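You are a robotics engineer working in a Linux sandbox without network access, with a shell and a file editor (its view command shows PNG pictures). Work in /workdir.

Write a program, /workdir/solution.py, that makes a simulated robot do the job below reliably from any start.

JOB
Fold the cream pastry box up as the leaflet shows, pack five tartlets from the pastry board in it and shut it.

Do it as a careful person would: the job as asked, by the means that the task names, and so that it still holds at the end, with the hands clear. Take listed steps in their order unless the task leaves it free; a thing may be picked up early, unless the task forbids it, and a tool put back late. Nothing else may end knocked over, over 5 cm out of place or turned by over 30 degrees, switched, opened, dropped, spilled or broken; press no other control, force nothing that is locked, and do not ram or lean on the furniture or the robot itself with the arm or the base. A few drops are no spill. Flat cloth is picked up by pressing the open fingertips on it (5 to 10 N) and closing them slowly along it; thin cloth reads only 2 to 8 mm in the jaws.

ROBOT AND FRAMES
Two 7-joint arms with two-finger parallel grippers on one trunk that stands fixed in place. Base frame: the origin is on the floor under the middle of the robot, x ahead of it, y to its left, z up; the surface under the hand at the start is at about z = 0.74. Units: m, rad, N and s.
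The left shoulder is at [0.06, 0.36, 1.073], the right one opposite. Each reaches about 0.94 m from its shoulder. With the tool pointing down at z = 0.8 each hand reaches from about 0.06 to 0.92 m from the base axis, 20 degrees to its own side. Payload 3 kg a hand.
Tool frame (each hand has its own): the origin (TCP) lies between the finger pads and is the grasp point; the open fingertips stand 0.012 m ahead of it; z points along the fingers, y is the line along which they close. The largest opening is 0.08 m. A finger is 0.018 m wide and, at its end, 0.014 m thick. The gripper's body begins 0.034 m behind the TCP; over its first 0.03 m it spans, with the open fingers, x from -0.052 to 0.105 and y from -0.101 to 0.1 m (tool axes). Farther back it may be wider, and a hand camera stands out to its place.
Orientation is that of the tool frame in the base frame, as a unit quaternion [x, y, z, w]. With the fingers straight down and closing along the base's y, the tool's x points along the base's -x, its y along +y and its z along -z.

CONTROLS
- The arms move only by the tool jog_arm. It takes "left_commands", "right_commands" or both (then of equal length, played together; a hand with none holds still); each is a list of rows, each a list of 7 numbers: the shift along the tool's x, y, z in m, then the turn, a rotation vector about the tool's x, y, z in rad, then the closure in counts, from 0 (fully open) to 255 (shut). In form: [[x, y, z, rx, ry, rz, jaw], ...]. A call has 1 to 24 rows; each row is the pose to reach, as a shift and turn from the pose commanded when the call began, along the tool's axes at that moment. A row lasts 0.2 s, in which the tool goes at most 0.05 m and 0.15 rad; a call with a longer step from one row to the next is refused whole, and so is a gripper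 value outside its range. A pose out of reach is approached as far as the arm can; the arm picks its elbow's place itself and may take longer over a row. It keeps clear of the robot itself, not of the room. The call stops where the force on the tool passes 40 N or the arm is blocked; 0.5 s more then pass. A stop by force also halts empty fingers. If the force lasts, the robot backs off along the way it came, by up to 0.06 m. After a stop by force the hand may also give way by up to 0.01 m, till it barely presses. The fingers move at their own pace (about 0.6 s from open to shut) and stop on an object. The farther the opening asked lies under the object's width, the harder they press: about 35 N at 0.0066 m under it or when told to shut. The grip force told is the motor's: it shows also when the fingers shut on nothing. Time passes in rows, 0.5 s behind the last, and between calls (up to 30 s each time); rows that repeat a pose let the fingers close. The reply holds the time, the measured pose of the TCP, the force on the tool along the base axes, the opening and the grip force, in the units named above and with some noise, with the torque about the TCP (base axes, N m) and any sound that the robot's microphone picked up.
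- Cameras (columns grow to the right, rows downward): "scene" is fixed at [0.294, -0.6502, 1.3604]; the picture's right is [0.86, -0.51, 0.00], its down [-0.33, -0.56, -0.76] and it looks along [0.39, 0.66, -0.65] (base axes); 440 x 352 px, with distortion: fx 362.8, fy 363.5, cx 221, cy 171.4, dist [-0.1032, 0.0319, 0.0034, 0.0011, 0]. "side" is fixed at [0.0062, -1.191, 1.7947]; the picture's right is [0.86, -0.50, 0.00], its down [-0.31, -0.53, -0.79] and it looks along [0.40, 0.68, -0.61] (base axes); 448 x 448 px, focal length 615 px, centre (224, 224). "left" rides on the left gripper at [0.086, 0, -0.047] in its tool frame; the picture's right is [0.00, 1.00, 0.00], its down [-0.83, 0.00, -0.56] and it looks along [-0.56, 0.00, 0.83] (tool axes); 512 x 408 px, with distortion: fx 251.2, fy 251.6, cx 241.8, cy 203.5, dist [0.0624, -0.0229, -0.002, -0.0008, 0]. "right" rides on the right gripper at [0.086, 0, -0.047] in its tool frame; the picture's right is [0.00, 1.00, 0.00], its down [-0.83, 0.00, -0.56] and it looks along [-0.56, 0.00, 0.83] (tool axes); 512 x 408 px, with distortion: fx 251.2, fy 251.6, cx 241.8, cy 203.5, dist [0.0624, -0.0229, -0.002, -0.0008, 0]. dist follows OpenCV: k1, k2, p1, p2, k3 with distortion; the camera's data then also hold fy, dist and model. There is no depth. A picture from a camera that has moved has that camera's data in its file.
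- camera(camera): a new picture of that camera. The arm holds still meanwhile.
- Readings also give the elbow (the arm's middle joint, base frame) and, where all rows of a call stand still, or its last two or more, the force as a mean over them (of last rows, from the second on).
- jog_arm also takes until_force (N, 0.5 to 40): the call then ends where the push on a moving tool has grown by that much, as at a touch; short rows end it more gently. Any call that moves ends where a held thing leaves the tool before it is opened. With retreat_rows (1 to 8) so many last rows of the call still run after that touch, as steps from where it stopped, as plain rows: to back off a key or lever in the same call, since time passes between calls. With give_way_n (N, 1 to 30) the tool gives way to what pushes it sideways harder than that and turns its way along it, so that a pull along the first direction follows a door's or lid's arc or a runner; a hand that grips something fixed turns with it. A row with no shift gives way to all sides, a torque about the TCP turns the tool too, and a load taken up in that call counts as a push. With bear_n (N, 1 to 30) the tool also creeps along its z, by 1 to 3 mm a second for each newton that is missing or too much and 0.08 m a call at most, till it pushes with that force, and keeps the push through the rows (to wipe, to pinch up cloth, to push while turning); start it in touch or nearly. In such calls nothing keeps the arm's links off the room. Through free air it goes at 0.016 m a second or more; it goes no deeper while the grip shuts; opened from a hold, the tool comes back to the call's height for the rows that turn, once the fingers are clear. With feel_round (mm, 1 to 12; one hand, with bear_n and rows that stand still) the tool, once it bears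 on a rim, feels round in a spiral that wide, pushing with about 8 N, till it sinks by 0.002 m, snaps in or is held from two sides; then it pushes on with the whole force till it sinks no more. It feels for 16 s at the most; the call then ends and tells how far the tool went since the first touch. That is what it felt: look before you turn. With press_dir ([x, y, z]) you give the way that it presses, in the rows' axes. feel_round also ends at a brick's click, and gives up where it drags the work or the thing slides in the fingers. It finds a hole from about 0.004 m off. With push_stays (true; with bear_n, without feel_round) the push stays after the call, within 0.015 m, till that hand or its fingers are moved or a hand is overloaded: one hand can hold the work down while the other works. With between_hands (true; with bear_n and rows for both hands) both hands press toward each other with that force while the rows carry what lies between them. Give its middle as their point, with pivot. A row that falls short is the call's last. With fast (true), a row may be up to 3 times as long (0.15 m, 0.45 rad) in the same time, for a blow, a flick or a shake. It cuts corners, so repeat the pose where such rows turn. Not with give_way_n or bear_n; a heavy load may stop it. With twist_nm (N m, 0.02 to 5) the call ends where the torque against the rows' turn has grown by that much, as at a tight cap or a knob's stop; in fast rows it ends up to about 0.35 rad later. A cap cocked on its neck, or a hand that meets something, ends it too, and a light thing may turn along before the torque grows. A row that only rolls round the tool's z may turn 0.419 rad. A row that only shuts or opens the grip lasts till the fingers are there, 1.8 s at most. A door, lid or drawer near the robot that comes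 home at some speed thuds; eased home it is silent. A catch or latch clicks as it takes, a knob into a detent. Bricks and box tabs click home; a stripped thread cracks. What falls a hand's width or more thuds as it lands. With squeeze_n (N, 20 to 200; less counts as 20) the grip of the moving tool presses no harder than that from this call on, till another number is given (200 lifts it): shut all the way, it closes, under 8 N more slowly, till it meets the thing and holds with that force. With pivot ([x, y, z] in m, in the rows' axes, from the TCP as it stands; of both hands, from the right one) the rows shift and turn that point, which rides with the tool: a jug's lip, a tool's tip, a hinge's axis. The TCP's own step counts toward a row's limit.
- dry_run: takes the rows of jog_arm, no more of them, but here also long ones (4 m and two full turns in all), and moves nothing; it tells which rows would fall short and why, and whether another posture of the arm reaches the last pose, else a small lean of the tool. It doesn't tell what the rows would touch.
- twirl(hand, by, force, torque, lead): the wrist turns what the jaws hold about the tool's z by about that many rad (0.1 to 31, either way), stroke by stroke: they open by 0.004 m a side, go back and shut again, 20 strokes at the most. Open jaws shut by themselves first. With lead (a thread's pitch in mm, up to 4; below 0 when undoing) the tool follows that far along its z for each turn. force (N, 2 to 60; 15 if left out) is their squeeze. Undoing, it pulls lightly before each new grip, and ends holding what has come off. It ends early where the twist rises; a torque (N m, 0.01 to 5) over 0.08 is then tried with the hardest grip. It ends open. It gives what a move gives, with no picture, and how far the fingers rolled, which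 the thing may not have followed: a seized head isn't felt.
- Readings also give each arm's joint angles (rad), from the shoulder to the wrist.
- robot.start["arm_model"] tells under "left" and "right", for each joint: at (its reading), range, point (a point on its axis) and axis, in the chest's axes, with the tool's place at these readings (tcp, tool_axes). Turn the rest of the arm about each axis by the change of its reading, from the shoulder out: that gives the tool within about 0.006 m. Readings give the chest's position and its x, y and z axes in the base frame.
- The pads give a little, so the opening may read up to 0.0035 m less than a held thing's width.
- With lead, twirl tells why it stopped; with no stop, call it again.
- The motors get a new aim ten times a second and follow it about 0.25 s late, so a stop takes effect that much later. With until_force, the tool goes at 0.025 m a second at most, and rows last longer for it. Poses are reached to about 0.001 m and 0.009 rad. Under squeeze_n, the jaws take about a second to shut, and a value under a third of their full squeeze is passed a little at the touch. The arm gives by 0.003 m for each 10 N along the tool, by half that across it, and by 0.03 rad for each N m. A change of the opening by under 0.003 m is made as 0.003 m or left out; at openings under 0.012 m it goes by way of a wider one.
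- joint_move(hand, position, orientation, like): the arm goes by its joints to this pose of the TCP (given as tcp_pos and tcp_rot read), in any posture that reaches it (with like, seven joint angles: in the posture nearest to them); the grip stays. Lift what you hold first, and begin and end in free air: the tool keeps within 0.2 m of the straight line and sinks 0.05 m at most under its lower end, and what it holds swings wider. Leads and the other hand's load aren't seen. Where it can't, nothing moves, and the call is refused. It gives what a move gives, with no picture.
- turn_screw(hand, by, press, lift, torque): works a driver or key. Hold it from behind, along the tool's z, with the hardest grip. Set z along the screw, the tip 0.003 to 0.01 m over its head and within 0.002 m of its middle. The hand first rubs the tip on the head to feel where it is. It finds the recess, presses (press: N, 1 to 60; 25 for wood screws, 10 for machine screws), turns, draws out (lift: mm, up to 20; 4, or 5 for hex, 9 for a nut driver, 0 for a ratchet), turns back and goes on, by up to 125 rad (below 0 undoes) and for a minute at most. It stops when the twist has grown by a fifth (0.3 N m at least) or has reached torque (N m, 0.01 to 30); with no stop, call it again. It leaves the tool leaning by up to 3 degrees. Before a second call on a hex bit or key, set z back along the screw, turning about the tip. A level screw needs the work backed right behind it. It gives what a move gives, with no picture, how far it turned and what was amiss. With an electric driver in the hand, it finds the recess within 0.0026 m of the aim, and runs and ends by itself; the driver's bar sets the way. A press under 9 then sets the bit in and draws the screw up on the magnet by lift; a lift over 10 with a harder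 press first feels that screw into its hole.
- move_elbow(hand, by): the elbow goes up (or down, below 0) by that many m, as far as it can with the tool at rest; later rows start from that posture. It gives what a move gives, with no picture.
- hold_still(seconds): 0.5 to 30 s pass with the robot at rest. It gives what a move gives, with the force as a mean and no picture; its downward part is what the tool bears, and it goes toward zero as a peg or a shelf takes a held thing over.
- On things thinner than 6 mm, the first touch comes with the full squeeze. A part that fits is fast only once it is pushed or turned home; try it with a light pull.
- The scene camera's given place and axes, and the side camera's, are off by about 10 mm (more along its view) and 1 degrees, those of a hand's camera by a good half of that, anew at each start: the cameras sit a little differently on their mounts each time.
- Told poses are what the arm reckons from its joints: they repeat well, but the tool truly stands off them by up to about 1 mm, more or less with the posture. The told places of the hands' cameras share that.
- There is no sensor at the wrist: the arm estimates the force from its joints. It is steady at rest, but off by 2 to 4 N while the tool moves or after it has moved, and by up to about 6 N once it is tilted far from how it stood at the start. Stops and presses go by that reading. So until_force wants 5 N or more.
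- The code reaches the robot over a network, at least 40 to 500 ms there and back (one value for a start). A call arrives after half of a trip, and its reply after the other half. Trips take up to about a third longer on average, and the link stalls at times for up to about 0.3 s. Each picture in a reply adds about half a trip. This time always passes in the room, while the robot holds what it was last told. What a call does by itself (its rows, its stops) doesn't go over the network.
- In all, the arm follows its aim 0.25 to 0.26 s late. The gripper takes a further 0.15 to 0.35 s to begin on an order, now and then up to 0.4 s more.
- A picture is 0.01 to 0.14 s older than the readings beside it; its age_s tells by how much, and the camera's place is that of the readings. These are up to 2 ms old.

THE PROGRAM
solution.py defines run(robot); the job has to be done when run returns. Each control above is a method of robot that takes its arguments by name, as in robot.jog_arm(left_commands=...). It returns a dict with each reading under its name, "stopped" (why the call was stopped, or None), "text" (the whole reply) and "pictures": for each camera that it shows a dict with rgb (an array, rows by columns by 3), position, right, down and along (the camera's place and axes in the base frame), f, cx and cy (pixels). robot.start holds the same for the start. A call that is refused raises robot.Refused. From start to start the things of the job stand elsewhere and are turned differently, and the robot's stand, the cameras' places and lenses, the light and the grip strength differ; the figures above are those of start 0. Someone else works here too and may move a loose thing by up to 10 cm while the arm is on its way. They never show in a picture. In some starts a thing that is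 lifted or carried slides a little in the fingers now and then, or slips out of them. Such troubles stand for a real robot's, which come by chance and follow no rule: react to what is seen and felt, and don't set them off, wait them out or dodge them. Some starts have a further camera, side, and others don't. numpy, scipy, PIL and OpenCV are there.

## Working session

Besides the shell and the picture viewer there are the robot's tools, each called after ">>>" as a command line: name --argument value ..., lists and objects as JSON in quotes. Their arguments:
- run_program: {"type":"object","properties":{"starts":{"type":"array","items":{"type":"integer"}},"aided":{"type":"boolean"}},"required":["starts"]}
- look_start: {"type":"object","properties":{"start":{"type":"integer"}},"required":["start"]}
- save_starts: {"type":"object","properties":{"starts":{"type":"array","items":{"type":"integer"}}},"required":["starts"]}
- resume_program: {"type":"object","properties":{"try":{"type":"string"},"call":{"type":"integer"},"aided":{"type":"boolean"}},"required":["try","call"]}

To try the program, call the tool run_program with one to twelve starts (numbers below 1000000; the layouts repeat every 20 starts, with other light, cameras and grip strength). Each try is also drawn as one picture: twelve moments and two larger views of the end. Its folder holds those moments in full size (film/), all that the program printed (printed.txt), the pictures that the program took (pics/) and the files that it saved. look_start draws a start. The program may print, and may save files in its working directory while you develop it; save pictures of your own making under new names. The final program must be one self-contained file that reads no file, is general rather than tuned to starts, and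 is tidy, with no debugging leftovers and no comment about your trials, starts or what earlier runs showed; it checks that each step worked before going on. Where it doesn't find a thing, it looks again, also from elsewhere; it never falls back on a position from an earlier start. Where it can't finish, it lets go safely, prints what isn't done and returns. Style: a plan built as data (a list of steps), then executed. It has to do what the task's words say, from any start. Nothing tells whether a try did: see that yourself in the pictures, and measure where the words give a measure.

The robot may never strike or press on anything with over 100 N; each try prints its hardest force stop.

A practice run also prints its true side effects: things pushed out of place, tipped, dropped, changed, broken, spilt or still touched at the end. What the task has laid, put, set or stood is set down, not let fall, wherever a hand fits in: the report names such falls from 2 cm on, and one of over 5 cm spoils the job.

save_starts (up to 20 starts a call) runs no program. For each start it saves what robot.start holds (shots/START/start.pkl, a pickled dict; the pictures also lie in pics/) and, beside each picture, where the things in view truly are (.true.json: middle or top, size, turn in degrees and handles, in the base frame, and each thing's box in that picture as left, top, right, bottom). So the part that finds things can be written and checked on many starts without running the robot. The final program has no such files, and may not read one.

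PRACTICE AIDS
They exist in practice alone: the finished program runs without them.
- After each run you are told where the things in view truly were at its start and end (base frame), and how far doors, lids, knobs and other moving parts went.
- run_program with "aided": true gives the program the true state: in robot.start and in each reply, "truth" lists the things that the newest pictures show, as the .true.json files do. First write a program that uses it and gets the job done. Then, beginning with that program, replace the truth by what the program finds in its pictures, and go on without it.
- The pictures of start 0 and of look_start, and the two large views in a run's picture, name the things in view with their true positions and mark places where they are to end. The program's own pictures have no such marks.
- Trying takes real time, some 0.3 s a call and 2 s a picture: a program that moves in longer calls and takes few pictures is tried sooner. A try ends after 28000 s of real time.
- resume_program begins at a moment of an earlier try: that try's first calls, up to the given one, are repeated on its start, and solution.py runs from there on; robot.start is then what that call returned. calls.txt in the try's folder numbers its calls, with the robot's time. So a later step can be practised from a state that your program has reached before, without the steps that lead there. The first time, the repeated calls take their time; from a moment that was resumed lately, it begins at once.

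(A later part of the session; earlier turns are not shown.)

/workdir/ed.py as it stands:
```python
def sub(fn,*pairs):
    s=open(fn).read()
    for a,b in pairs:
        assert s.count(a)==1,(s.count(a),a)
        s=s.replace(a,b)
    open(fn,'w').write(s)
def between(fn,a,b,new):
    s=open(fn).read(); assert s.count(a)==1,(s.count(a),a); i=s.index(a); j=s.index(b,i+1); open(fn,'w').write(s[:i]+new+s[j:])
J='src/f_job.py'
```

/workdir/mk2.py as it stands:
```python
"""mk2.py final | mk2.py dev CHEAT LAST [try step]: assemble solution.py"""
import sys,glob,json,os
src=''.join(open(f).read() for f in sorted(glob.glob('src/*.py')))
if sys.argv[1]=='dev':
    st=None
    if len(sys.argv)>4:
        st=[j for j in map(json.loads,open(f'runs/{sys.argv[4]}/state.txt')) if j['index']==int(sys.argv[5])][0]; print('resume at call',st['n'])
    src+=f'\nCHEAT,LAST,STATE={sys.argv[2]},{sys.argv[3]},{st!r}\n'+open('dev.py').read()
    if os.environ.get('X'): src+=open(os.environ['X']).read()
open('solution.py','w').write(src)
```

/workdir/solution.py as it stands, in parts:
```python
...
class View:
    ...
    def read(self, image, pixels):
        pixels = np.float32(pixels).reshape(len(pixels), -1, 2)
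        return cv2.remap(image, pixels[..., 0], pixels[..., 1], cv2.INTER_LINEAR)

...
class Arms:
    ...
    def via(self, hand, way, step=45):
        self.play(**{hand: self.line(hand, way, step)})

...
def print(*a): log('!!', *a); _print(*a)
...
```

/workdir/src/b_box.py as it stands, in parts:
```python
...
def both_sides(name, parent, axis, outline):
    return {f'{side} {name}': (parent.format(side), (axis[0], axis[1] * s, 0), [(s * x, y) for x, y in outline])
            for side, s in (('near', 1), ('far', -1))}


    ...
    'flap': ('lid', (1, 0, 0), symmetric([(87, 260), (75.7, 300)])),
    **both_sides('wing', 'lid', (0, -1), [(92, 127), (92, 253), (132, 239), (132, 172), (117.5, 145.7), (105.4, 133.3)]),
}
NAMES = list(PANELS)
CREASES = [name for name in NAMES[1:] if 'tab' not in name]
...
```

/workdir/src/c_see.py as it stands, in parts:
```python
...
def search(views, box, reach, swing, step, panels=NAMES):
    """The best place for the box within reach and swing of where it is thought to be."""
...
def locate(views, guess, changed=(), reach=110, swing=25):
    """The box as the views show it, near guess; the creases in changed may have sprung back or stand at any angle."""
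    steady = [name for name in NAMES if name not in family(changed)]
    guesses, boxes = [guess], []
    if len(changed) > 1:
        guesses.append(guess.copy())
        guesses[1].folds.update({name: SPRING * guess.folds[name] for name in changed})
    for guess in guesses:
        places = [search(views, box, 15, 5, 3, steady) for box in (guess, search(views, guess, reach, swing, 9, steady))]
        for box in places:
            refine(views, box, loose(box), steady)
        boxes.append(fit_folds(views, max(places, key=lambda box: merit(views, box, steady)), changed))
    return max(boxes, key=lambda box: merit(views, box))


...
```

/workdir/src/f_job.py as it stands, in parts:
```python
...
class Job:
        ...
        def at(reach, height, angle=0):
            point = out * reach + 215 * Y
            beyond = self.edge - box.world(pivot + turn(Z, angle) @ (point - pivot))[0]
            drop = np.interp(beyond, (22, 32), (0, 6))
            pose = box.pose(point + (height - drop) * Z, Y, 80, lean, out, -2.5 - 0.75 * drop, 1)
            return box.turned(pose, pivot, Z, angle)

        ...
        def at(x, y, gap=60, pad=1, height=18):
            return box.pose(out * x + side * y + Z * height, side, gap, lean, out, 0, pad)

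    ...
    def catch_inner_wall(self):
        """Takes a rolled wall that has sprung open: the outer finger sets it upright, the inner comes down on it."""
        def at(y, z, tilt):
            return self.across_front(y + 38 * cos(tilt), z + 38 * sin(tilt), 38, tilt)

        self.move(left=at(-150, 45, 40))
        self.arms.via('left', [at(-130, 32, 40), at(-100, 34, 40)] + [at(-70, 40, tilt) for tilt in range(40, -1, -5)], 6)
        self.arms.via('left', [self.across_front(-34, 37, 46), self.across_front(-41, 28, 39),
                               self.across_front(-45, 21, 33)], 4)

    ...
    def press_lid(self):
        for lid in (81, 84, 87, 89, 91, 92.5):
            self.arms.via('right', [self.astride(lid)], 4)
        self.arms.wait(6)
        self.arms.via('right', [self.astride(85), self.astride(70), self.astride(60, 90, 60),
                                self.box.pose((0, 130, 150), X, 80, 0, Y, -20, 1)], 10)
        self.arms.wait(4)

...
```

```bash
cd /workdir && tail -22 runs/067_start81/log.txt; cat runs/067_start81/printed.txt
```

```text
#409 772s tuck_flap:11 l F[ 0 -5  3] r F[-1  5  2] g80.1/0.9 | lid=72
#410 773s tuck_flap:11 l F[ 0 -5  3] r F[2 5 1] g80.1/0.6 |(583 -88 180) lid=74 flap=95
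#411 774s tuck_flap:11 l F[-1 -5  3] r F[2 5 2] |(583 -89 180) lid=75 flap=97
#412 774s tuck_flap:11 l F[-1 -6  2] r F[2 6 3] g80.1/0.7 |(583 -88 180) lid=77
#413 775s tuck_flap:11 l F[-1 -5  3] r F[0 4 2] g80.1/1.0 |(583 -89 180) BW=86
#414 776s tuck_flap:11 l F[-1 -6  3] r F[1 6 1] g80.1/1.2 | lid=80
#415 777s tuck_flap:11 l F[-1 -5  3] r F[0 7 1] g80.1/0.7 | lid=82 flap=92
#416 780s tuck_flap:13 l |(583 -87 180)
#417 780s press_lid:2 r F[0 3 4] | lid=84
#418 781s press_lid:2 r | lid=87
#419 782s press_lid:2 r | lid=90 flap=89
#420 783s press_lid:2 r | lid=91
#421 784s press_lid:2 r | BW=87 lid=93 flap=87
#422 784s press_lid:2 r |
#423 791s press_lid:3 still | lid=95
#424 795s press_lid:4 r | flap=85
#425 799s press_lid:6 still |
#426 802s carry_out:14 l r e[ 0.  -0.5  1.7] |
  look d=(0.0 1.0 -0.6) s=0.84/411 NBE=84/89 FBE=82/89 WT=86/92 IW=94/87 BW=91/88 lid=92/95 flap=72/85 NW=82/90
-- 26 ok attempts=1 BW=88 lid=95 flap=85
#429 808s stand_clear:4 l r |
END 807.6 {'NS': 90, 'FS': 90, 'NFE': 90, 'FFE': 90, 'NBE': 89, 'FBE': 89, 'FW': 90, 'WT': 92, 'IW': 87, 'BW': 88, 'lid': 95, 'flap': 85, 'NW': 90}
```

```bash
cd /workdir && python3 - <<'E'
from ed import *
sub('src/f_job.py',("for lid in (81, 84, 87, 89, 91, 92.5):","for lid in (81, 84, 87, 89, 91):"))
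E
python3 mk2.py final; awk 'length>120{print FILENAME": "FNR": "length}' src/*.py; python3 -m pyflakes solution.py 2>&1 | head; python3 - <<'E'
import ast,re
s=open('/workdir/solution.py').read()
t=ast.parse(s)
names=[n.name for n in ast.walk(t) if isinstance(n,(ast.FunctionDef,ast.ClassDef))]+[x.id for n in t.body if isinstance(n,ast.Assign) for tt in n.targets for x in ast.walk(tt) if isinstance(x,ast.Name)]
print([n for n in set(names) if len(re.findall(r'\b'+n+r'\b',s))<2])
E
```

```text
src/b_box.py: 34: 121
src/c_see.py: 323: 121
src/f_job.py: 393: 122
python3.13: No module named pyflakes
['run']
```

```bash
cd /workdir && python3 - <<'E'
from ed import *
sub('src/b_box.py',("""    **both_sides('wing', 'lid', (0, -1), [(92, 127), (92, 253), (132, 239), (132, 172), (117.5, 145.7), (105.4, 133.3)]),
""","""    **both_sides('wing', 'lid', (0, -1),
                 [(92, 127), (92, 253), (132, 239), (132, 172), (117.5, 145.7), (105.4, 133.3)]),
"""))
sub('src/c_see.py',("""        places = [search(views, box, 15, 5, 3, steady) for box in (guess, search(views, guess, reach, swing, 9, steady))]
""","""        rough = search(views, guess, reach, swing, 9, steady)
        places = [search(views, box, 15, 5, 3, steady) for box in (guess, rough)]
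"""))
sub('src/f_job.py',("""        self.arms.via('left', [at(-130, 32, 40), at(-100, 34, 40)] + [at(-70, 40, tilt) for tilt in range(40, -1, -5)], 6)
""","""        self.arms.via('left', [at(-130, 32, 40), at(-100, 34, 40)]
                      + [at(-70, 40, tilt) for tilt in range(40, -1, -5)], 6)
"""))
E
python3 mk2.py final; awk 'length>120{print FILENAME": "FNR": "length}' solution.py; python3 -c "import solution; print(len(solution.PLAN))"; sed -n 60,72p solution.py
```

```text
27
    """Axes of a tool that points down, its camera toward side and its body leaned that way."""
    x, z = side * cos(lean) - Z * sin(lean), -Z * cos(lean) - side * sin(lean)
    return np.column_stack([x, np.cross(z, x), z])


def shifted(pose, shift):
    return pose._replace(at=pose.at + shift)
# ---------------------------------------------------------------------------
# The box: its die-cut outline and where its panels are at given fold angles
# ---------------------------------------------------------------------------
# Box frame: origin on the table under the middle of the base, +y toward the lid.
# 'near' and 'far' panels lie at +x and -x. Outlines start with their crease.
```

```bash
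cd /workdir && sed -i '1i\\n' src/b_box.py && head -4 src/b_box.py | cat -A | cut -c1-40; python3 mk2.py final; sed -n 64,72p solution.py; cp solution.py tmp/final_v1.py
```

```text
$
$
# --------------------------------------
# The box: its die-cut outline and where

def shifted(pose, shift):
    return pose._replace(at=pose.at + shift)


# ---------------------------------------------------------------------------
# The box: its die-cut outline and where its panels are at given fold angles
# ---------------------------------------------------------------------------
# Box frame: origin on the table under the middle of the base, +y toward the lid.
```

>>> run_program --starts '[83,85,87,89,90,93]'

```text
start 83: the program ran to its end; ended at 771 s after 403 calls; force stops 0; side effects: none; picture: runs/068_start83/film.png
truly, at the start (base frame, m): cream pastry box middle [0.682, -0.168, 0.741], turned 178.0 degrees; tartlet middle [0.595, 0.139, 0.761], turned -10.0 degrees; cream pastry box inside top [0.682, -0.17, 0.743], turned 178.0 degrees; tartlet middle [0.679, 0.145, 0.761], turned 15.0 degrees; tartlet middle [0.727, 0.069, 0.761], turned -35.0 degrees; tartlet middle [0.56, 0.055, 0.761], turned -85.0 degrees; tartlet middle [0.644, 0.062, 0.761], turned -60.0 degrees; cream pastry box right side middle [0.561, -0.164, 0.741], turned to 0.0 degrees (shut 90.0, open 0.0); cream pastry box right back ear middle [0.558, -0.262, 0.741], turned to 0.0 degrees (shut 90.0, open 0.0); cream pastry box right front ear middle [0.565, -0.064, 0.741], turned to -0.0 degrees (shut 90.0, open 0.0); pastry board middle [0.64, 0.102, 0.746], turned -85.0 degrees; cream pastry box back wall middle [0.678, -0.266, 0.741], turned to -0.0 degrees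 (shut 90.0, open 0.0); cream pastry box right lid wing middle [0.565, -0.359, 0.741], turned to 0.0 degrees (shut 90.0, open 0.0); cream pastry box front wall middle [0.685, -0.07, 0.741], turned to -0.0 degrees (shut 90.0, open 0.0); cream pastry box wall top middle [0.686, -0.043, 0.741], turned to -0.0 degrees (shut 90.0, open 0.0); cream pastry box inner wall middle [0.687, -0.016, 0.741], turned to 0.0 degrees (shut 90.0, open 0.0)
truly, at the end (base frame, m): cream pastry box middle [0.582, -0.079, 0.741], turned 179.0 degrees; tartlet middle [0.539, -0.119, 0.752], turned -79.0 degrees; cream pastry box inside top [0.582, -0.081, 0.743], turned 179.0 degrees; tartlet middle [0.624, -0.119, 0.752], turned -146.0 degrees; tartlet middle [0.54, -0.047, 0.752], turned -57.0 degrees; tartlet middle [0.625, -0.048, 0.752], turned -124.0 degrees; tartlet middle [0.583, -0.082, 0.752], turned -17.0 degrees; pastry board middle [0.64, 0.102, 0.746], turned -85.0 degrees; cream pastry box wall top middle [0.583, -0.008, 0.789], turned to 93.8 degrees (shut 90.0, open 0.0); cream pastry box front wall middle [0.583, -0.005, 0.766], turned to 89.4 degrees (shut 90.0, open 0.0); cream pastry box inner wall middle [0.583, -0.012, 0.765], turned to 85.3 degrees (shut 90.0, open 0.0); cream pastry box left front ear middle [0.65, -0.009, 0.766], turned to 89.6 degrees (shut 90.0, open 0.0); cream pastry box lid flap middle [0.583, -0.017, 0.767], turned to 86.0 degrees (shut 90.0, open 0.0); cream pastry box right front ear middle [0.516, -0.008, 0.766], turned to 89.6 degrees (shut 90.0, open 0.0); cream pastry box back wall middle [0.581, -0.154, 0.766], turned to 87.4 degrees (shut 90.0, open 0.0); cream pastry box left back ear middle [0.651, -0.151, 0.766], turned to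 89.4 degrees (shut 90.0, open 0.0)
truly, parts that move: cream pastry box right side turns from 90 (shut) to 0 (open) degrees: 0 at the start, -0.9 to 134.7 on the way, 89.9 at the end; cream pastry box right back ear turns from 90 (shut) to 0 (open) degrees: 0 at the start, -0.4 to 155.9 on the way, 89.4 at the end; cream pastry box right front ear turns from 90 (shut) to 0 (open) degrees: -0 at the start, -0.6 to 154.1 on the way, 89.6 at the end; cream pastry box back wall turns from 90 (shut) to 0 (open) degrees: -0 at the start, -0.8 to 90.5 on the way, 87.4 at the end; cream pastry box right lid wing turns from 90 (shut) to 0 (open) degrees: 0 at the start, 0 to 153 on the way, 89.2 at the end; cream pastry box front wall turns from 90 (shut) to 0 (open) degrees: -0 at the start, -0 to 91.3 on the way, 89.4 at the end; cream pastry box wall top turns from 90 (shut) to 0 (open) degrees: -0 at the start, -0 to 97.4 on the way, 93.8 at the end; cream pastry box inner wall turns from 90 (shut) to 0 (open) degrees: 0 at the start, 0 to 109.9 on the way, 85.3 at the end
Done: the box is folded, packed and shut.

start 85: the program ran to its end; ended at 850 s after 462 calls; force stops 2, the hardest at 40 N; side effects: none; picture: runs/068_start85/film.png
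truly, at the start (base frame, m): cream pastry box middle [0.699, -0.012, 0.741], turned -170.0 degrees; tartlet middle [0.644, 0.298, 0.761], turned 157.0 degrees; cream pastry box inside top [0.699, -0.013, 0.743], turned -170.0 degrees; tartlet middle [0.805, 0.348, 0.761], turned 107.0 degrees; tartlet middle [0.789, 0.259, 0.761], turned -178.0 degrees; tartlet middle [0.725, 0.323, 0.761], turned 132.0 degrees; tartlet middle [0.708, 0.234, 0.761], turned -153.0 degrees; pastry board middle [0.737, 0.285, 0.746], turned 107.0 degrees; cream pastry box inner wall middle [0.673, 0.139, 0.741], turned to 0.0 degrees (shut 90.0, open 0.0); cream pastry box right side middle [0.58, -0.032, 0.741], turned to 0.0 degrees (shut 90.0, open 0.0); cream pastry box wall top middle [0.678, 0.112, 0.741], turned to -0.0 degrees (shut 90.0, open 0.0); cream pastry box right front ear middle [0.563, 0.067, 0.741], turned to -0.0 degrees (shut 90.0, open 0.0); cream pastry box right back ear middle [0.596, -0.128, 0.741], turned to 0.0 degrees (shut 90.0, open 0.0); cream pastry box front wall middle [0.683, 0.085, 0.741], turned to -0.0 degrees (shut 90.0, open 0.0); cream pastry box right lid wing middle [0.623, -0.222, 0.741], turned to 0.0 degrees (shut 90.0, open 0.0); cream pastry box left front ear middle [0.801, 0.107, 0.741], turned to -0.0 degrees (shut 90.0, open 0.0)
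truly, at the end (base frame, m): cream pastry box middle [0.621, -0.079, 0.741], turned 179.0 degrees; tartlet middle [0.579, -0.12, 0.752], turned 72.0 degrees; cream pastry box inside top [0.621, -0.081, 0.743], turned 179.0 degrees; tartlet middle [0.663, -0.122, 0.752], turned 126.0 degrees; tartlet middle [0.581, -0.047, 0.752], turned 42.0 degrees; tartlet middle [0.665, -0.05, 0.752], turned 99.0 degrees; tartlet middle [0.624, -0.082, 0.752], turned 107.0 degrees; pastry board middle [0.737, 0.285, 0.746], turned 107.0 degrees; cream pastry box wall top middle [0.622, -0.008, 0.789], turned to 93.3 degrees (shut 90.0, open 0.0); cream pastry box front wall middle [0.623, -0.005, 0.766], turned to 89.4 degrees (shut 90.0, open 0.0); cream pastry box right front ear middle [0.555, -0.007, 0.765], turned to 89.6 degrees (shut 90.0, open 0.0); cream pastry box inner wall middle [0.622, -0.012, 0.766], turned to 85.9 degrees (shut 90.0, open 0.0); cream pastry box lid flap middle [0.622, -0.016, 0.768], turned to 86.2 degrees (shut 90.0, open 0.0); cream pastry box left front ear middle [0.69, -0.009, 0.766], turned to 89.6 degrees (shut 90.0, open 0.0); cream pastry box back wall middle [0.62, -0.154, 0.766], turned to 87.4 degrees (shut 90.0, open 0.0); cream pastry box left back ear middle [0.689, -0.151, 0.766], turned to 89.4 degrees (shut 90.0, open 0.0)
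truly, parts that move: cream pastry box inner wall turns from 90 (shut) to 0 (open) degrees: 0 at the start, 0 to 108.5 on the way, 85.9 at the end; cream pastry box right side turns from 90 (shut) to 0 (open) degrees: 0 at the start, -1 to 135.5 on the way, 90.4 at the end; cream pastry box wall top turns from 90 (shut) to 0 (open) degrees: -0 at the start, -0 to 97.6 on the way, 93.3 at the end; cream pastry box right front ear turns from 90 (shut) to 0 (open) degrees: -0 at the start, -1.5 to 151.3 on the way, 89.6 at the end; cream pastry box right back ear turns from 90 (shut) to 0 (open) degrees: 0 at the start, -1.5 to 154.7 on the way, 89.4 at the end; cream pastry box front wall turns from 90 (shut) to 0 (open) degrees: -0 at the start, -0 to 91.2 on the way, 89.4 at the end; cream pastry box right lid wing turns from 90 (shut) to 0 (open) degrees: 0 at the start, 0 to 155.6 on the way, 90.6 at the end; cream pastry box left front ear turns from 90 (shut) to 0 (open) degrees: -0 at the start, -1.1 to 154.6 on the way, 89.6 at the end
raise the far side: stopped in row 8 (left hand): the force on the tool passed its limit at 40 N (the readings are from after the stop); the commanded pose is now the measured one
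raise the far side: stopped in row 8 (left hand): the force on the tool passed its limit at 40 N (the readings are from after the stop); the commanded pose is now the measured one
press the tabs into their slots: the front wall rests at 67 degrees, the wall top + inner wall rests at 148 degrees
pack tartlet 3: no tartlet is to be seen
Done: the box is folded, packed and shut.

start 87: the program ran to its end; ended at 890 s after 446 calls; force stops 1, the hardest at 40 N; side effects: none; picture: runs/068_start87/film.png
truly, at the start (base frame, m): cream pastry box middle [0.692, -0.195, 0.741], turned 140.0 degrees; tartlet middle [0.629, 0.059, 0.761], turned -74.0 degrees; cream pastry box inside top [0.691, -0.196, 0.743], turned 140.0 degrees; tartlet middle [0.57, 0.196, 0.761], turned -49.0 degrees; tartlet middle [0.559, 0.107, 0.761], turned -99.0 degrees; tartlet middle [0.49, 0.154, 0.761], turned -124.0 degrees; tartlet middle [0.639, 0.149, 0.761], turned -24.0 degrees; pastry board middle [0.582, 0.14, 0.746], turned -124.0 degrees; cream pastry box back wall middle [0.629, -0.27, 0.741], turned to -0.0 degrees (shut 90.0, open 0.0); cream pastry box lid middle [0.569, -0.342, 0.741], turned to 0.0 degrees (shut 90.0, open 0.0); cream pastry box left back ear middle [0.722, -0.347, 0.741], turned to 0.0 degrees (shut 90.0, open 0.0); cream pastry box right back ear middle [0.537, -0.193, 0.741], turned to 0.0 degrees (shut 90.0, open 0.0); cream pastry box left lid wing middle [0.652, -0.415, 0.741], turned to 0.0 degrees (shut 90.0, open 0.0); cream pastry box left side middle [0.784, -0.272, 0.741], turned to 0.0 degrees (shut 90.0, open 0.0); cream pastry box right lid wing middle [0.483, -0.274, 0.741], turned to 0.0 degrees (shut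 90.0, open 0.0); cream pastry box right side middle [0.599, -0.118, 0.741], turned to 0.0 degrees (shut 90.0, open 0.0)
truly, at the end (base frame, m): cream pastry box middle [0.579, -0.069, 0.741], turned -180.0 degrees; tartlet middle [0.539, -0.111, 0.752], turned 169.0 degrees; cream pastry box inside top [0.579, -0.071, 0.743], turned -180.0 degrees; tartlet middle [0.617, -0.111, 0.752], turned -122.0 degrees; tartlet middle [0.537, -0.042, 0.752], turned -161.0 degrees; tartlet middle [0.62, -0.039, 0.752], turned -94.0 degrees; tartlet middle [0.579, -0.072, 0.752], turned -45.0 degrees; pastry board middle [0.582, 0.142, 0.746], turned -124.0 degrees; cream pastry box wall top middle [0.579, 0.002, 0.789], turned to 93.7 degrees (shut 90.0, open 0.0); cream pastry box front wall middle [0.579, 0.005, 0.766], turned to 89.4 degrees (shut 90.0, open 0.0); cream pastry box inner wall middle [0.579, -0.002, 0.765], turned to 85.4 degrees (shut 90.0, open 0.0); cream pastry box left front ear middle [0.647, 0.002, 0.766], turned to 89.6 degrees (shut 90.0, open 0.0); cream pastry box lid flap middle [0.579, -0.006, 0.765], turned to 85.2 degrees (shut 90.0, open 0.0); cream pastry box right front ear middle [0.512, 0.002, 0.766], turned to 89.6 degrees (shut 90.0, open 0.0); cream pastry box back wall middle [0.58, -0.144, 0.766], turned to 87.5 degrees (shut 90.0, open 0.0); cream pastry box left back ear middle [0.649, -0.14, 0.765], turned to 89.4 degrees (shut 90.0, open 0.0)
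truly, parts that move: cream pastry box back wall turns from 90 (shut) to 0 (open) degrees: -0 at the start, -0.6 to 90.5 on the way, 87.5 at the end; cream pastry box lid turns from 90 (shut) to 0 (open) degrees: 0 at the start, -0.2 to 94.4 on the way, 94.4 at the end; cream pastry box left back ear turns from 90 (shut) to 0 (open) degrees: 0 at the start, -2 to 154.1 on the way, 89.4 at the end; cream pastry box right back ear turns from 90 (shut) to 0 (open) degrees: 0 at the start, -2.2 to 154.1 on the way, 89.4 at the end; cream pastry box left lid wing turns from 90 (shut) to 0 (open) degrees: 0 at the start, 0 to 151.5 on the way, 88.6 at the end; cream pastry box left side turns from 90 (shut) to 0 (open) degrees: 0 at the start, 0 to 135.9 on the way, 90 at the end; cream pastry box right lid wing turns from 90 (shut) to 0 (open) degrees: 0 at the start, 0 to 153.3 on the way, 89.7 at the end; cream pastry box right side turns from 90 (shut) to 0 (open) degrees: 0 at the start, 0 to 136 on the way, 89.9 at the end
fold the flap in: stopped in row 12 (left hand): the force on the tool passed its limit at 40 N (the readings are from after the stop); the commanded pose is now the measured one
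fold the flap in: the flap rests at 72 degrees
fold the flap in: the flap rests at 72 degrees
Done: the box is folded, packed and shut.

start 89: the program ran to its end; ended at 790 s after 409 calls; force stops 0; side effects: none; picture: runs/068_start89/film.png
truly, at the start (base frame, m): cream pastry box middle [0.681, -0.176, 0.741], turned -178.0 degrees; tartlet middle [0.738, 0.223, 0.761], turned 89.0 degrees; cream pastry box inside top [0.681, -0.177, 0.743], turned -178.0 degrees; tartlet middle [0.741, 0.133, 0.761], turned 139.0 degrees; tartlet middle [0.813, 0.187, 0.761], turned 64.0 degrees; tartlet middle [0.662, 0.26, 0.761], turned 114.0 degrees; tartlet middle [0.665, 0.169, 0.761], turned 164.0 degrees; cream pastry box back wall middle [0.685, -0.274, 0.741], turned to -0.0 degrees (shut 90.0, open 0.0); cream pastry box front wall middle [0.676, -0.077, 0.741], turned to -0.0 degrees (shut 90.0, open 0.0); cream pastry box right side middle [0.56, -0.181, 0.741], turned to 0.0 degrees (shut 90.0, open 0.0); cream pastry box wall top middle [0.675, -0.05, 0.741], turned to -0.0 degrees (shut 90.0, open 0.0); cream pastry box left side middle [0.801, -0.17, 0.741], turned to 0.0 degrees (shut 90.0, open 0.0); cream pastry box right back ear middle [0.565, -0.278, 0.741], turned to 0.0 degrees (shut 90.0, open 0.0); cream pastry box right front ear middle [0.556, -0.081, 0.741], turned to -0.0 degrees (shut 90.0, open 0.0); cream pastry box inner wall middle [0.674, -0.023, 0.741], turned to 0.0 degrees (shut 90.0, open 0.0); cream pastry box left back ear middle [0.805, -0.268, 0.741], turned to 0.0 degrees (shut 90.0, open 0.0)
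truly, at the end (base frame, m): cream pastry box middle [0.628, -0.083, 0.741], turned -178.0 degrees; tartlet middle [0.588, -0.126, 0.752], turned 69.0 degrees; cream pastry box inside top [0.628, -0.085, 0.743], turned -178.0 degrees; tartlet middle [0.672, -0.124, 0.752], turned 95.0 degrees; tartlet middle [0.585, -0.056, 0.752], turned 13.0 degrees; tartlet middle [0.669, -0.052, 0.752], turned 70.0 degrees; pastry board middle [0.72, 0.187, 0.746], turned 64.0 degrees; cream pastry box wall top middle [0.625, -0.012, 0.789], turned to 92.6 degrees (shut 90.0, open 0.0); cream pastry box front wall middle [0.625, -0.009, 0.766], turned to 89.4 degrees (shut 90.0, open 0.0); cream pastry box inner wall middle [0.626, -0.016, 0.766], turned to 86.6 degrees (shut 90.0, open 0.0); cream pastry box right front ear middle [0.559, -0.015, 0.765], turned to 89.6 degrees (shut 90.0, open 0.0); cream pastry box lid flap middle [0.626, -0.021, 0.768], turned to 86.2 degrees (shut 90.0, open 0.0); cream pastry box left front ear middle [0.693, -0.01, 0.766], turned to 89.6 degrees (shut 90.0, open 0.0); cream pastry box back wall middle [0.631, -0.159, 0.766], turned to 87.4 degrees (shut 90.0, open 0.0); cream pastry box right back ear middle [0.561, -0.157, 0.765], turned to 89.5 degrees (shut 90.0, open 0.0); cream pastry box left back ear middle [0.7, -0.152, 0.766], turned to 89.4 degrees (shut 90.0, open 0.0)
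truly, parts that move: cream pastry box back wall turns from 90 (shut) to 0 (open) degrees: -0 at the start, -0.7 to 90.5 on the way, 87.4 at the end; cream pastry box front wall turns from 90 (shut) to 0 (open) degrees: -0 at the start, -0 to 91.2 on the way, 89.4 at the end; cream pastry box right side turns from 90 (shut) to 0 (open) degrees: 0 at the start, -0.7 to 135.8 on the way, 91.2 at the end; cream pastry box wall top turns from 90 (shut) to 0 (open) degrees: -0 at the start, -0 to 97.6 on the way, 92.6 at the end; cream pastry box left side turns from 90 (shut) to 0 (open) degrees: 0 at the start, 0 to 135.7 on the way, 89.7 at the end; cream pastry box right back ear turns from 90 (shut) to 0 (open) degrees: 0 at the start, -1.9 to 152.9 on the way, 89.5 at the end; cream pastry box right front ear turns from 90 (shut) to 0 (open) degrees: -0 at the start, -1.8 to 152.3 on the way, 89.6 at the end; cream pastry box inner wall turns from 90 (shut) to 0 (open) degrees: 0 at the start, 0 to 108.1 on the way, 86.6 at the end
Done: the box is folded, packed and shut.

start 90: the program ran to its end; ended at 1072 s after 578 calls; force stops 0; side effects: none; picture: runs/068_start90/film.png
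truly, at the start (base frame, m): cream pastry box middle [0.695, -0.199, 0.741], turned 164.0 degrees; tartlet middle [0.703, 0.296, 0.761], turned 176.0 degrees; cream pastry box inside top [0.694, -0.2, 0.743], turned 164.0 degrees; tartlet middle [0.773, 0.165, 0.761], turned -84.0 degrees; tartlet middle [0.78, 0.248, 0.761], turned -109.0 degrees; tartlet middle [0.697, 0.213, 0.761], turned -159.0 degrees; tartlet middle [0.69, 0.129, 0.761], turned -134.0 degrees; cream pastry box right back ear middle [0.552, -0.259, 0.741], turned to 0.0 degrees (shut 90.0, open 0.0); cream pastry box back wall middle [0.667, -0.293, 0.741], turned to -0.0 degrees (shut 90.0, open 0.0); cream pastry box right side middle [0.579, -0.165, 0.741], turned to 0.0 degrees (shut 90.0, open 0.0); cream pastry box right lid wing middle [0.535, -0.354, 0.741], turned to 0.0 degrees (shut 90.0, open 0.0); cream pastry box lid middle [0.641, -0.382, 0.741], turned to 0.0 degrees (shut 90.0, open 0.0); pastry board middle [0.736, 0.21, 0.746], turned 176.0 degrees; cream pastry box right front ear middle [0.607, -0.069, 0.741], turned to -0.0 degrees (shut 90.0, open 0.0); cream pastry box front wall middle [0.723, -0.104, 0.741], turned to -0.0 degrees (shut 90.0, open 0.0); cream pastry box left back ear middle [0.783, -0.326, 0.741], turned to 0.0 degrees (shut 90.0, open 0.0)
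truly, at the end (base frame, m): cream pastry box middle [0.621, -0.086, 0.741], turned 180.0 degrees; tartlet middle [0.58, -0.127, 0.752], turned 122.0 degrees; cream pastry box inside top [0.621, -0.088, 0.743], turned 180.0 degrees; tartlet middle [0.663, -0.126, 0.752], turned 124.0 degrees; tartlet middle [0.78, 0.248, 0.761], turned -109.0 degrees; tartlet middle [0.69, 0.074, 0.756], turned -82.0 degrees; tartlet middle [0.773, 0.165, 0.761], turned -84.0 degrees; cream pastry box lid flap middle [0.62, -0.352, 0.791], turned to 53.3 degrees (shut 90.0, open 0.0); cream pastry box lid middle [0.62, -0.276, 0.76], turned to 5.4 degrees (shut 90.0, open 0.0); cream pastry box left lid wing middle [0.712, -0.276, 0.778], turned to 92.0 degrees (shut 90.0, open 0.0); cream pastry box right lid wing middle [0.529, -0.275, 0.778], turned to 91.9 degrees (shut 90.0, open 0.0); pastry board middle [0.736, 0.21, 0.746], turned 176.0 degrees; cream pastry box wall top middle [0.622, -0.015, 0.789], turned to 91.8 degrees (shut 90.0, open 0.0); cream pastry box front wall middle [0.622, -0.012, 0.766], turned to 89.4 degrees (shut 90.0, open 0.0); cream pastry box inner wall middle [0.622, -0.019, 0.766], turned to 87.4 degrees (shut 90.0, open 0.0); cream pastry box right front ear middle [0.555, -0.015, 0.765], turned to 89.6 degrees (shut 90.0, open 0.0)
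truly, parts that move: cream pastry box right back ear turns from 90 (shut) to 0 (open) degrees: 0 at the start, -1.3 to 154.4 on the way, 91.2 at the end; cream pastry box back wall turns from 90 (shut) to 0 (open) degrees: -0 at the start, -0.5 to 5.7 on the way, 5.7 at the end; cream pastry box right side turns from 90 (shut) to 0 (open) degrees: 0 at the start, -1.2 to 135.1 on the way, 91.3 at the end; cream pastry box right lid wing turns from 90 (shut) to 0 (open) degrees: 0 at the start, 0 to 155.9 on the way, 91.9 at the end; cream pastry box lid turns from 90 (shut) to 0 (open) degrees: 0 at the start, -0.2 to 39.3 on the way, 5.4 at the end; cream pastry box right front ear turns from 90 (shut) to 0 (open) degrees: -0 at the start, -1.3 to 153.6 on the way, 89.6 at the end; cream pastry box front wall turns from 90 (shut) to 0 (open) degrees: -0 at the start, -0 to 91.2 on the way, 89.4 at the end; cream pastry box left back ear turns from 90 (shut) to 0 (open) degrees: 0 at the start, -1.7 to 155.2 on the way, 91.5 at the end
pack tartlet 2: the tartlet is not in the fingers
pack tartlet 3: no tartlet is to be seen
pack tartlet 3: no tartlet is to be seen
pack tartlet 3: no tartlet is to be seen
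pack tartlet 3: no tartlet is to be seen
pack tartlet 3: no tartlet is to be seen
pack tartlet 3: no tartlet is to be seen
pack tartlet 3: no tartlet is to be seen
pack tartlet 3: no tartlet is to be seen
Not done: pack tartlet 3; pack tartlet 4; pack tartlet 5; shut the lid

start 93: the program ran to its end; ended at 796 s after 428 calls; force stops 0; side effects: none; picture: runs/068_start93/film.png
truly, at the start (base frame, m): cream pastry box middle [0.631, -0.102, 0.741], turned 162.0 degrees; tartlet middle [0.669, 0.257, 0.761], turned 97.0 degrees; cream pastry box inside top [0.631, -0.104, 0.743], turned 162.0 degrees; tartlet middle [0.749, 0.231, 0.761], turned 72.0 degrees; tartlet middle [0.589, 0.283, 0.761], turned 122.0 degrees; tartlet middle [0.605, 0.194, 0.761], turned 172.0 degrees; tartlet middle [0.685, 0.168, 0.761], turned 147.0 degrees; cream pastry box back wall middle [0.601, -0.195, 0.741], turned to -0.0 degrees (shut 90.0, open 0.0); cream pastry box right back ear middle [0.486, -0.157, 0.741], turned to 0.0 degrees (shut 90.0, open 0.0); cream pastry box right side middle [0.517, -0.064, 0.741], turned to 0.0 degrees (shut 90.0, open 0.0); cream pastry box lid middle [0.571, -0.284, 0.741], turned to -0.0 degrees (shut 90.0, open 0.0); cream pastry box right lid wing middle [0.466, -0.252, 0.741], turned to 0.0 degrees (shut 90.0, open 0.0); cream pastry box left back ear middle [0.715, -0.232, 0.741], turned to 0.0 degrees (shut 90.0, open 0.0); cream pastry box left side middle [0.746, -0.14, 0.741], turned to 0.0 degrees (shut 90.0, open 0.0); cream pastry box front wall middle [0.662, -0.009, 0.741], turned to -0.0 degrees (shut 90.0, open 0.0); pastry board middle [0.657, 0.219, 0.746], turned 72.0 degrees
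truly, at the end (base frame, m): cream pastry box middle [0.581, -0.08, 0.741], turned -179.0 degrees; tartlet middle [0.539, -0.12, 0.752], turned 41.0 degrees; cream pastry box inside top [0.581, -0.081, 0.743], turned -179.0 degrees; tartlet middle [0.623, -0.12, 0.752], turned 101.0 degrees; tartlet middle [0.539, -0.05, 0.752], turned 18.0 degrees; tartlet middle [0.623, -0.048, 0.752], turned 65.0 degrees; tartlet middle [0.583, -0.083, 0.752], turned 84.0 degrees; pastry board middle [0.657, 0.219, 0.746], turned 72.0 degrees; cream pastry box wall top middle [0.58, -0.009, 0.789], turned to 94.0 degrees (shut 90.0, open 0.0); cream pastry box front wall middle [0.58, -0.005, 0.766], turned to 89.4 degrees (shut 90.0, open 0.0); cream pastry box left front ear middle [0.647, -0.008, 0.766], turned to 89.6 degrees (shut 90.0, open 0.0); cream pastry box inner wall middle [0.58, -0.013, 0.765], turned to 85.2 degrees (shut 90.0, open 0.0); cream pastry box lid flap middle [0.58, -0.017, 0.768], turned to 86.3 degrees (shut 90.0, open 0.0); cream pastry box right front ear middle [0.512, -0.01, 0.766], turned to 89.6 degrees (shut 90.0, open 0.0); cream pastry box back wall middle [0.582, -0.155, 0.766], turned to 87.4 degrees (shut 90.0, open 0.0); cream pastry box left back ear middle [0.652, -0.15, 0.766], turned to 89.4 degrees (shut 90.0, open 0.0)
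truly, parts that move: cream pastry box back wall turns from 90 (shut) to 0 (open) degrees: -0 at the start, -0.7 to 90.6 on the way, 87.4 at the end; cream pastry box right back ear turns from 90 (shut) to 0 (open) degrees: 0 at the start, -1.3 to 155.3 on the way, 89.4 at the end; cream pastry box right side turns from 90 (shut) to 0 (open) degrees: 0 at the start, -1.1 to 135.3 on the way, 89.7 at the end; cream pastry box lid turns from 90 (shut) to 0 (open) degrees: -0 at the start, -0.2 to 93.3 on the way, 93.3 at the end; cream pastry box right lid wing turns from 90 (shut) to 0 (open) degrees: 0 at the start, 0 to 152.2 on the way, 88.7 at the end; cream pastry box left back ear turns from 90 (shut) to 0 (open) degrees: 0 at the start, -2 to 153.8 on the way, 89.4 at the end; cream pastry box left side turns from 90 (shut) to 0 (open) degrees: 0 at the start, 0 to 135.9 on the way, 89.7 at the end; cream pastry box front wall turns from 90 (shut) to 0 (open) degrees: -0 at the start, -0 to 91.2 on the way, 89.4 at the end
press the tabs into their slots: the wall top + inner wall rests at 115 degrees
Done: the box is folded, packed and shut.
```

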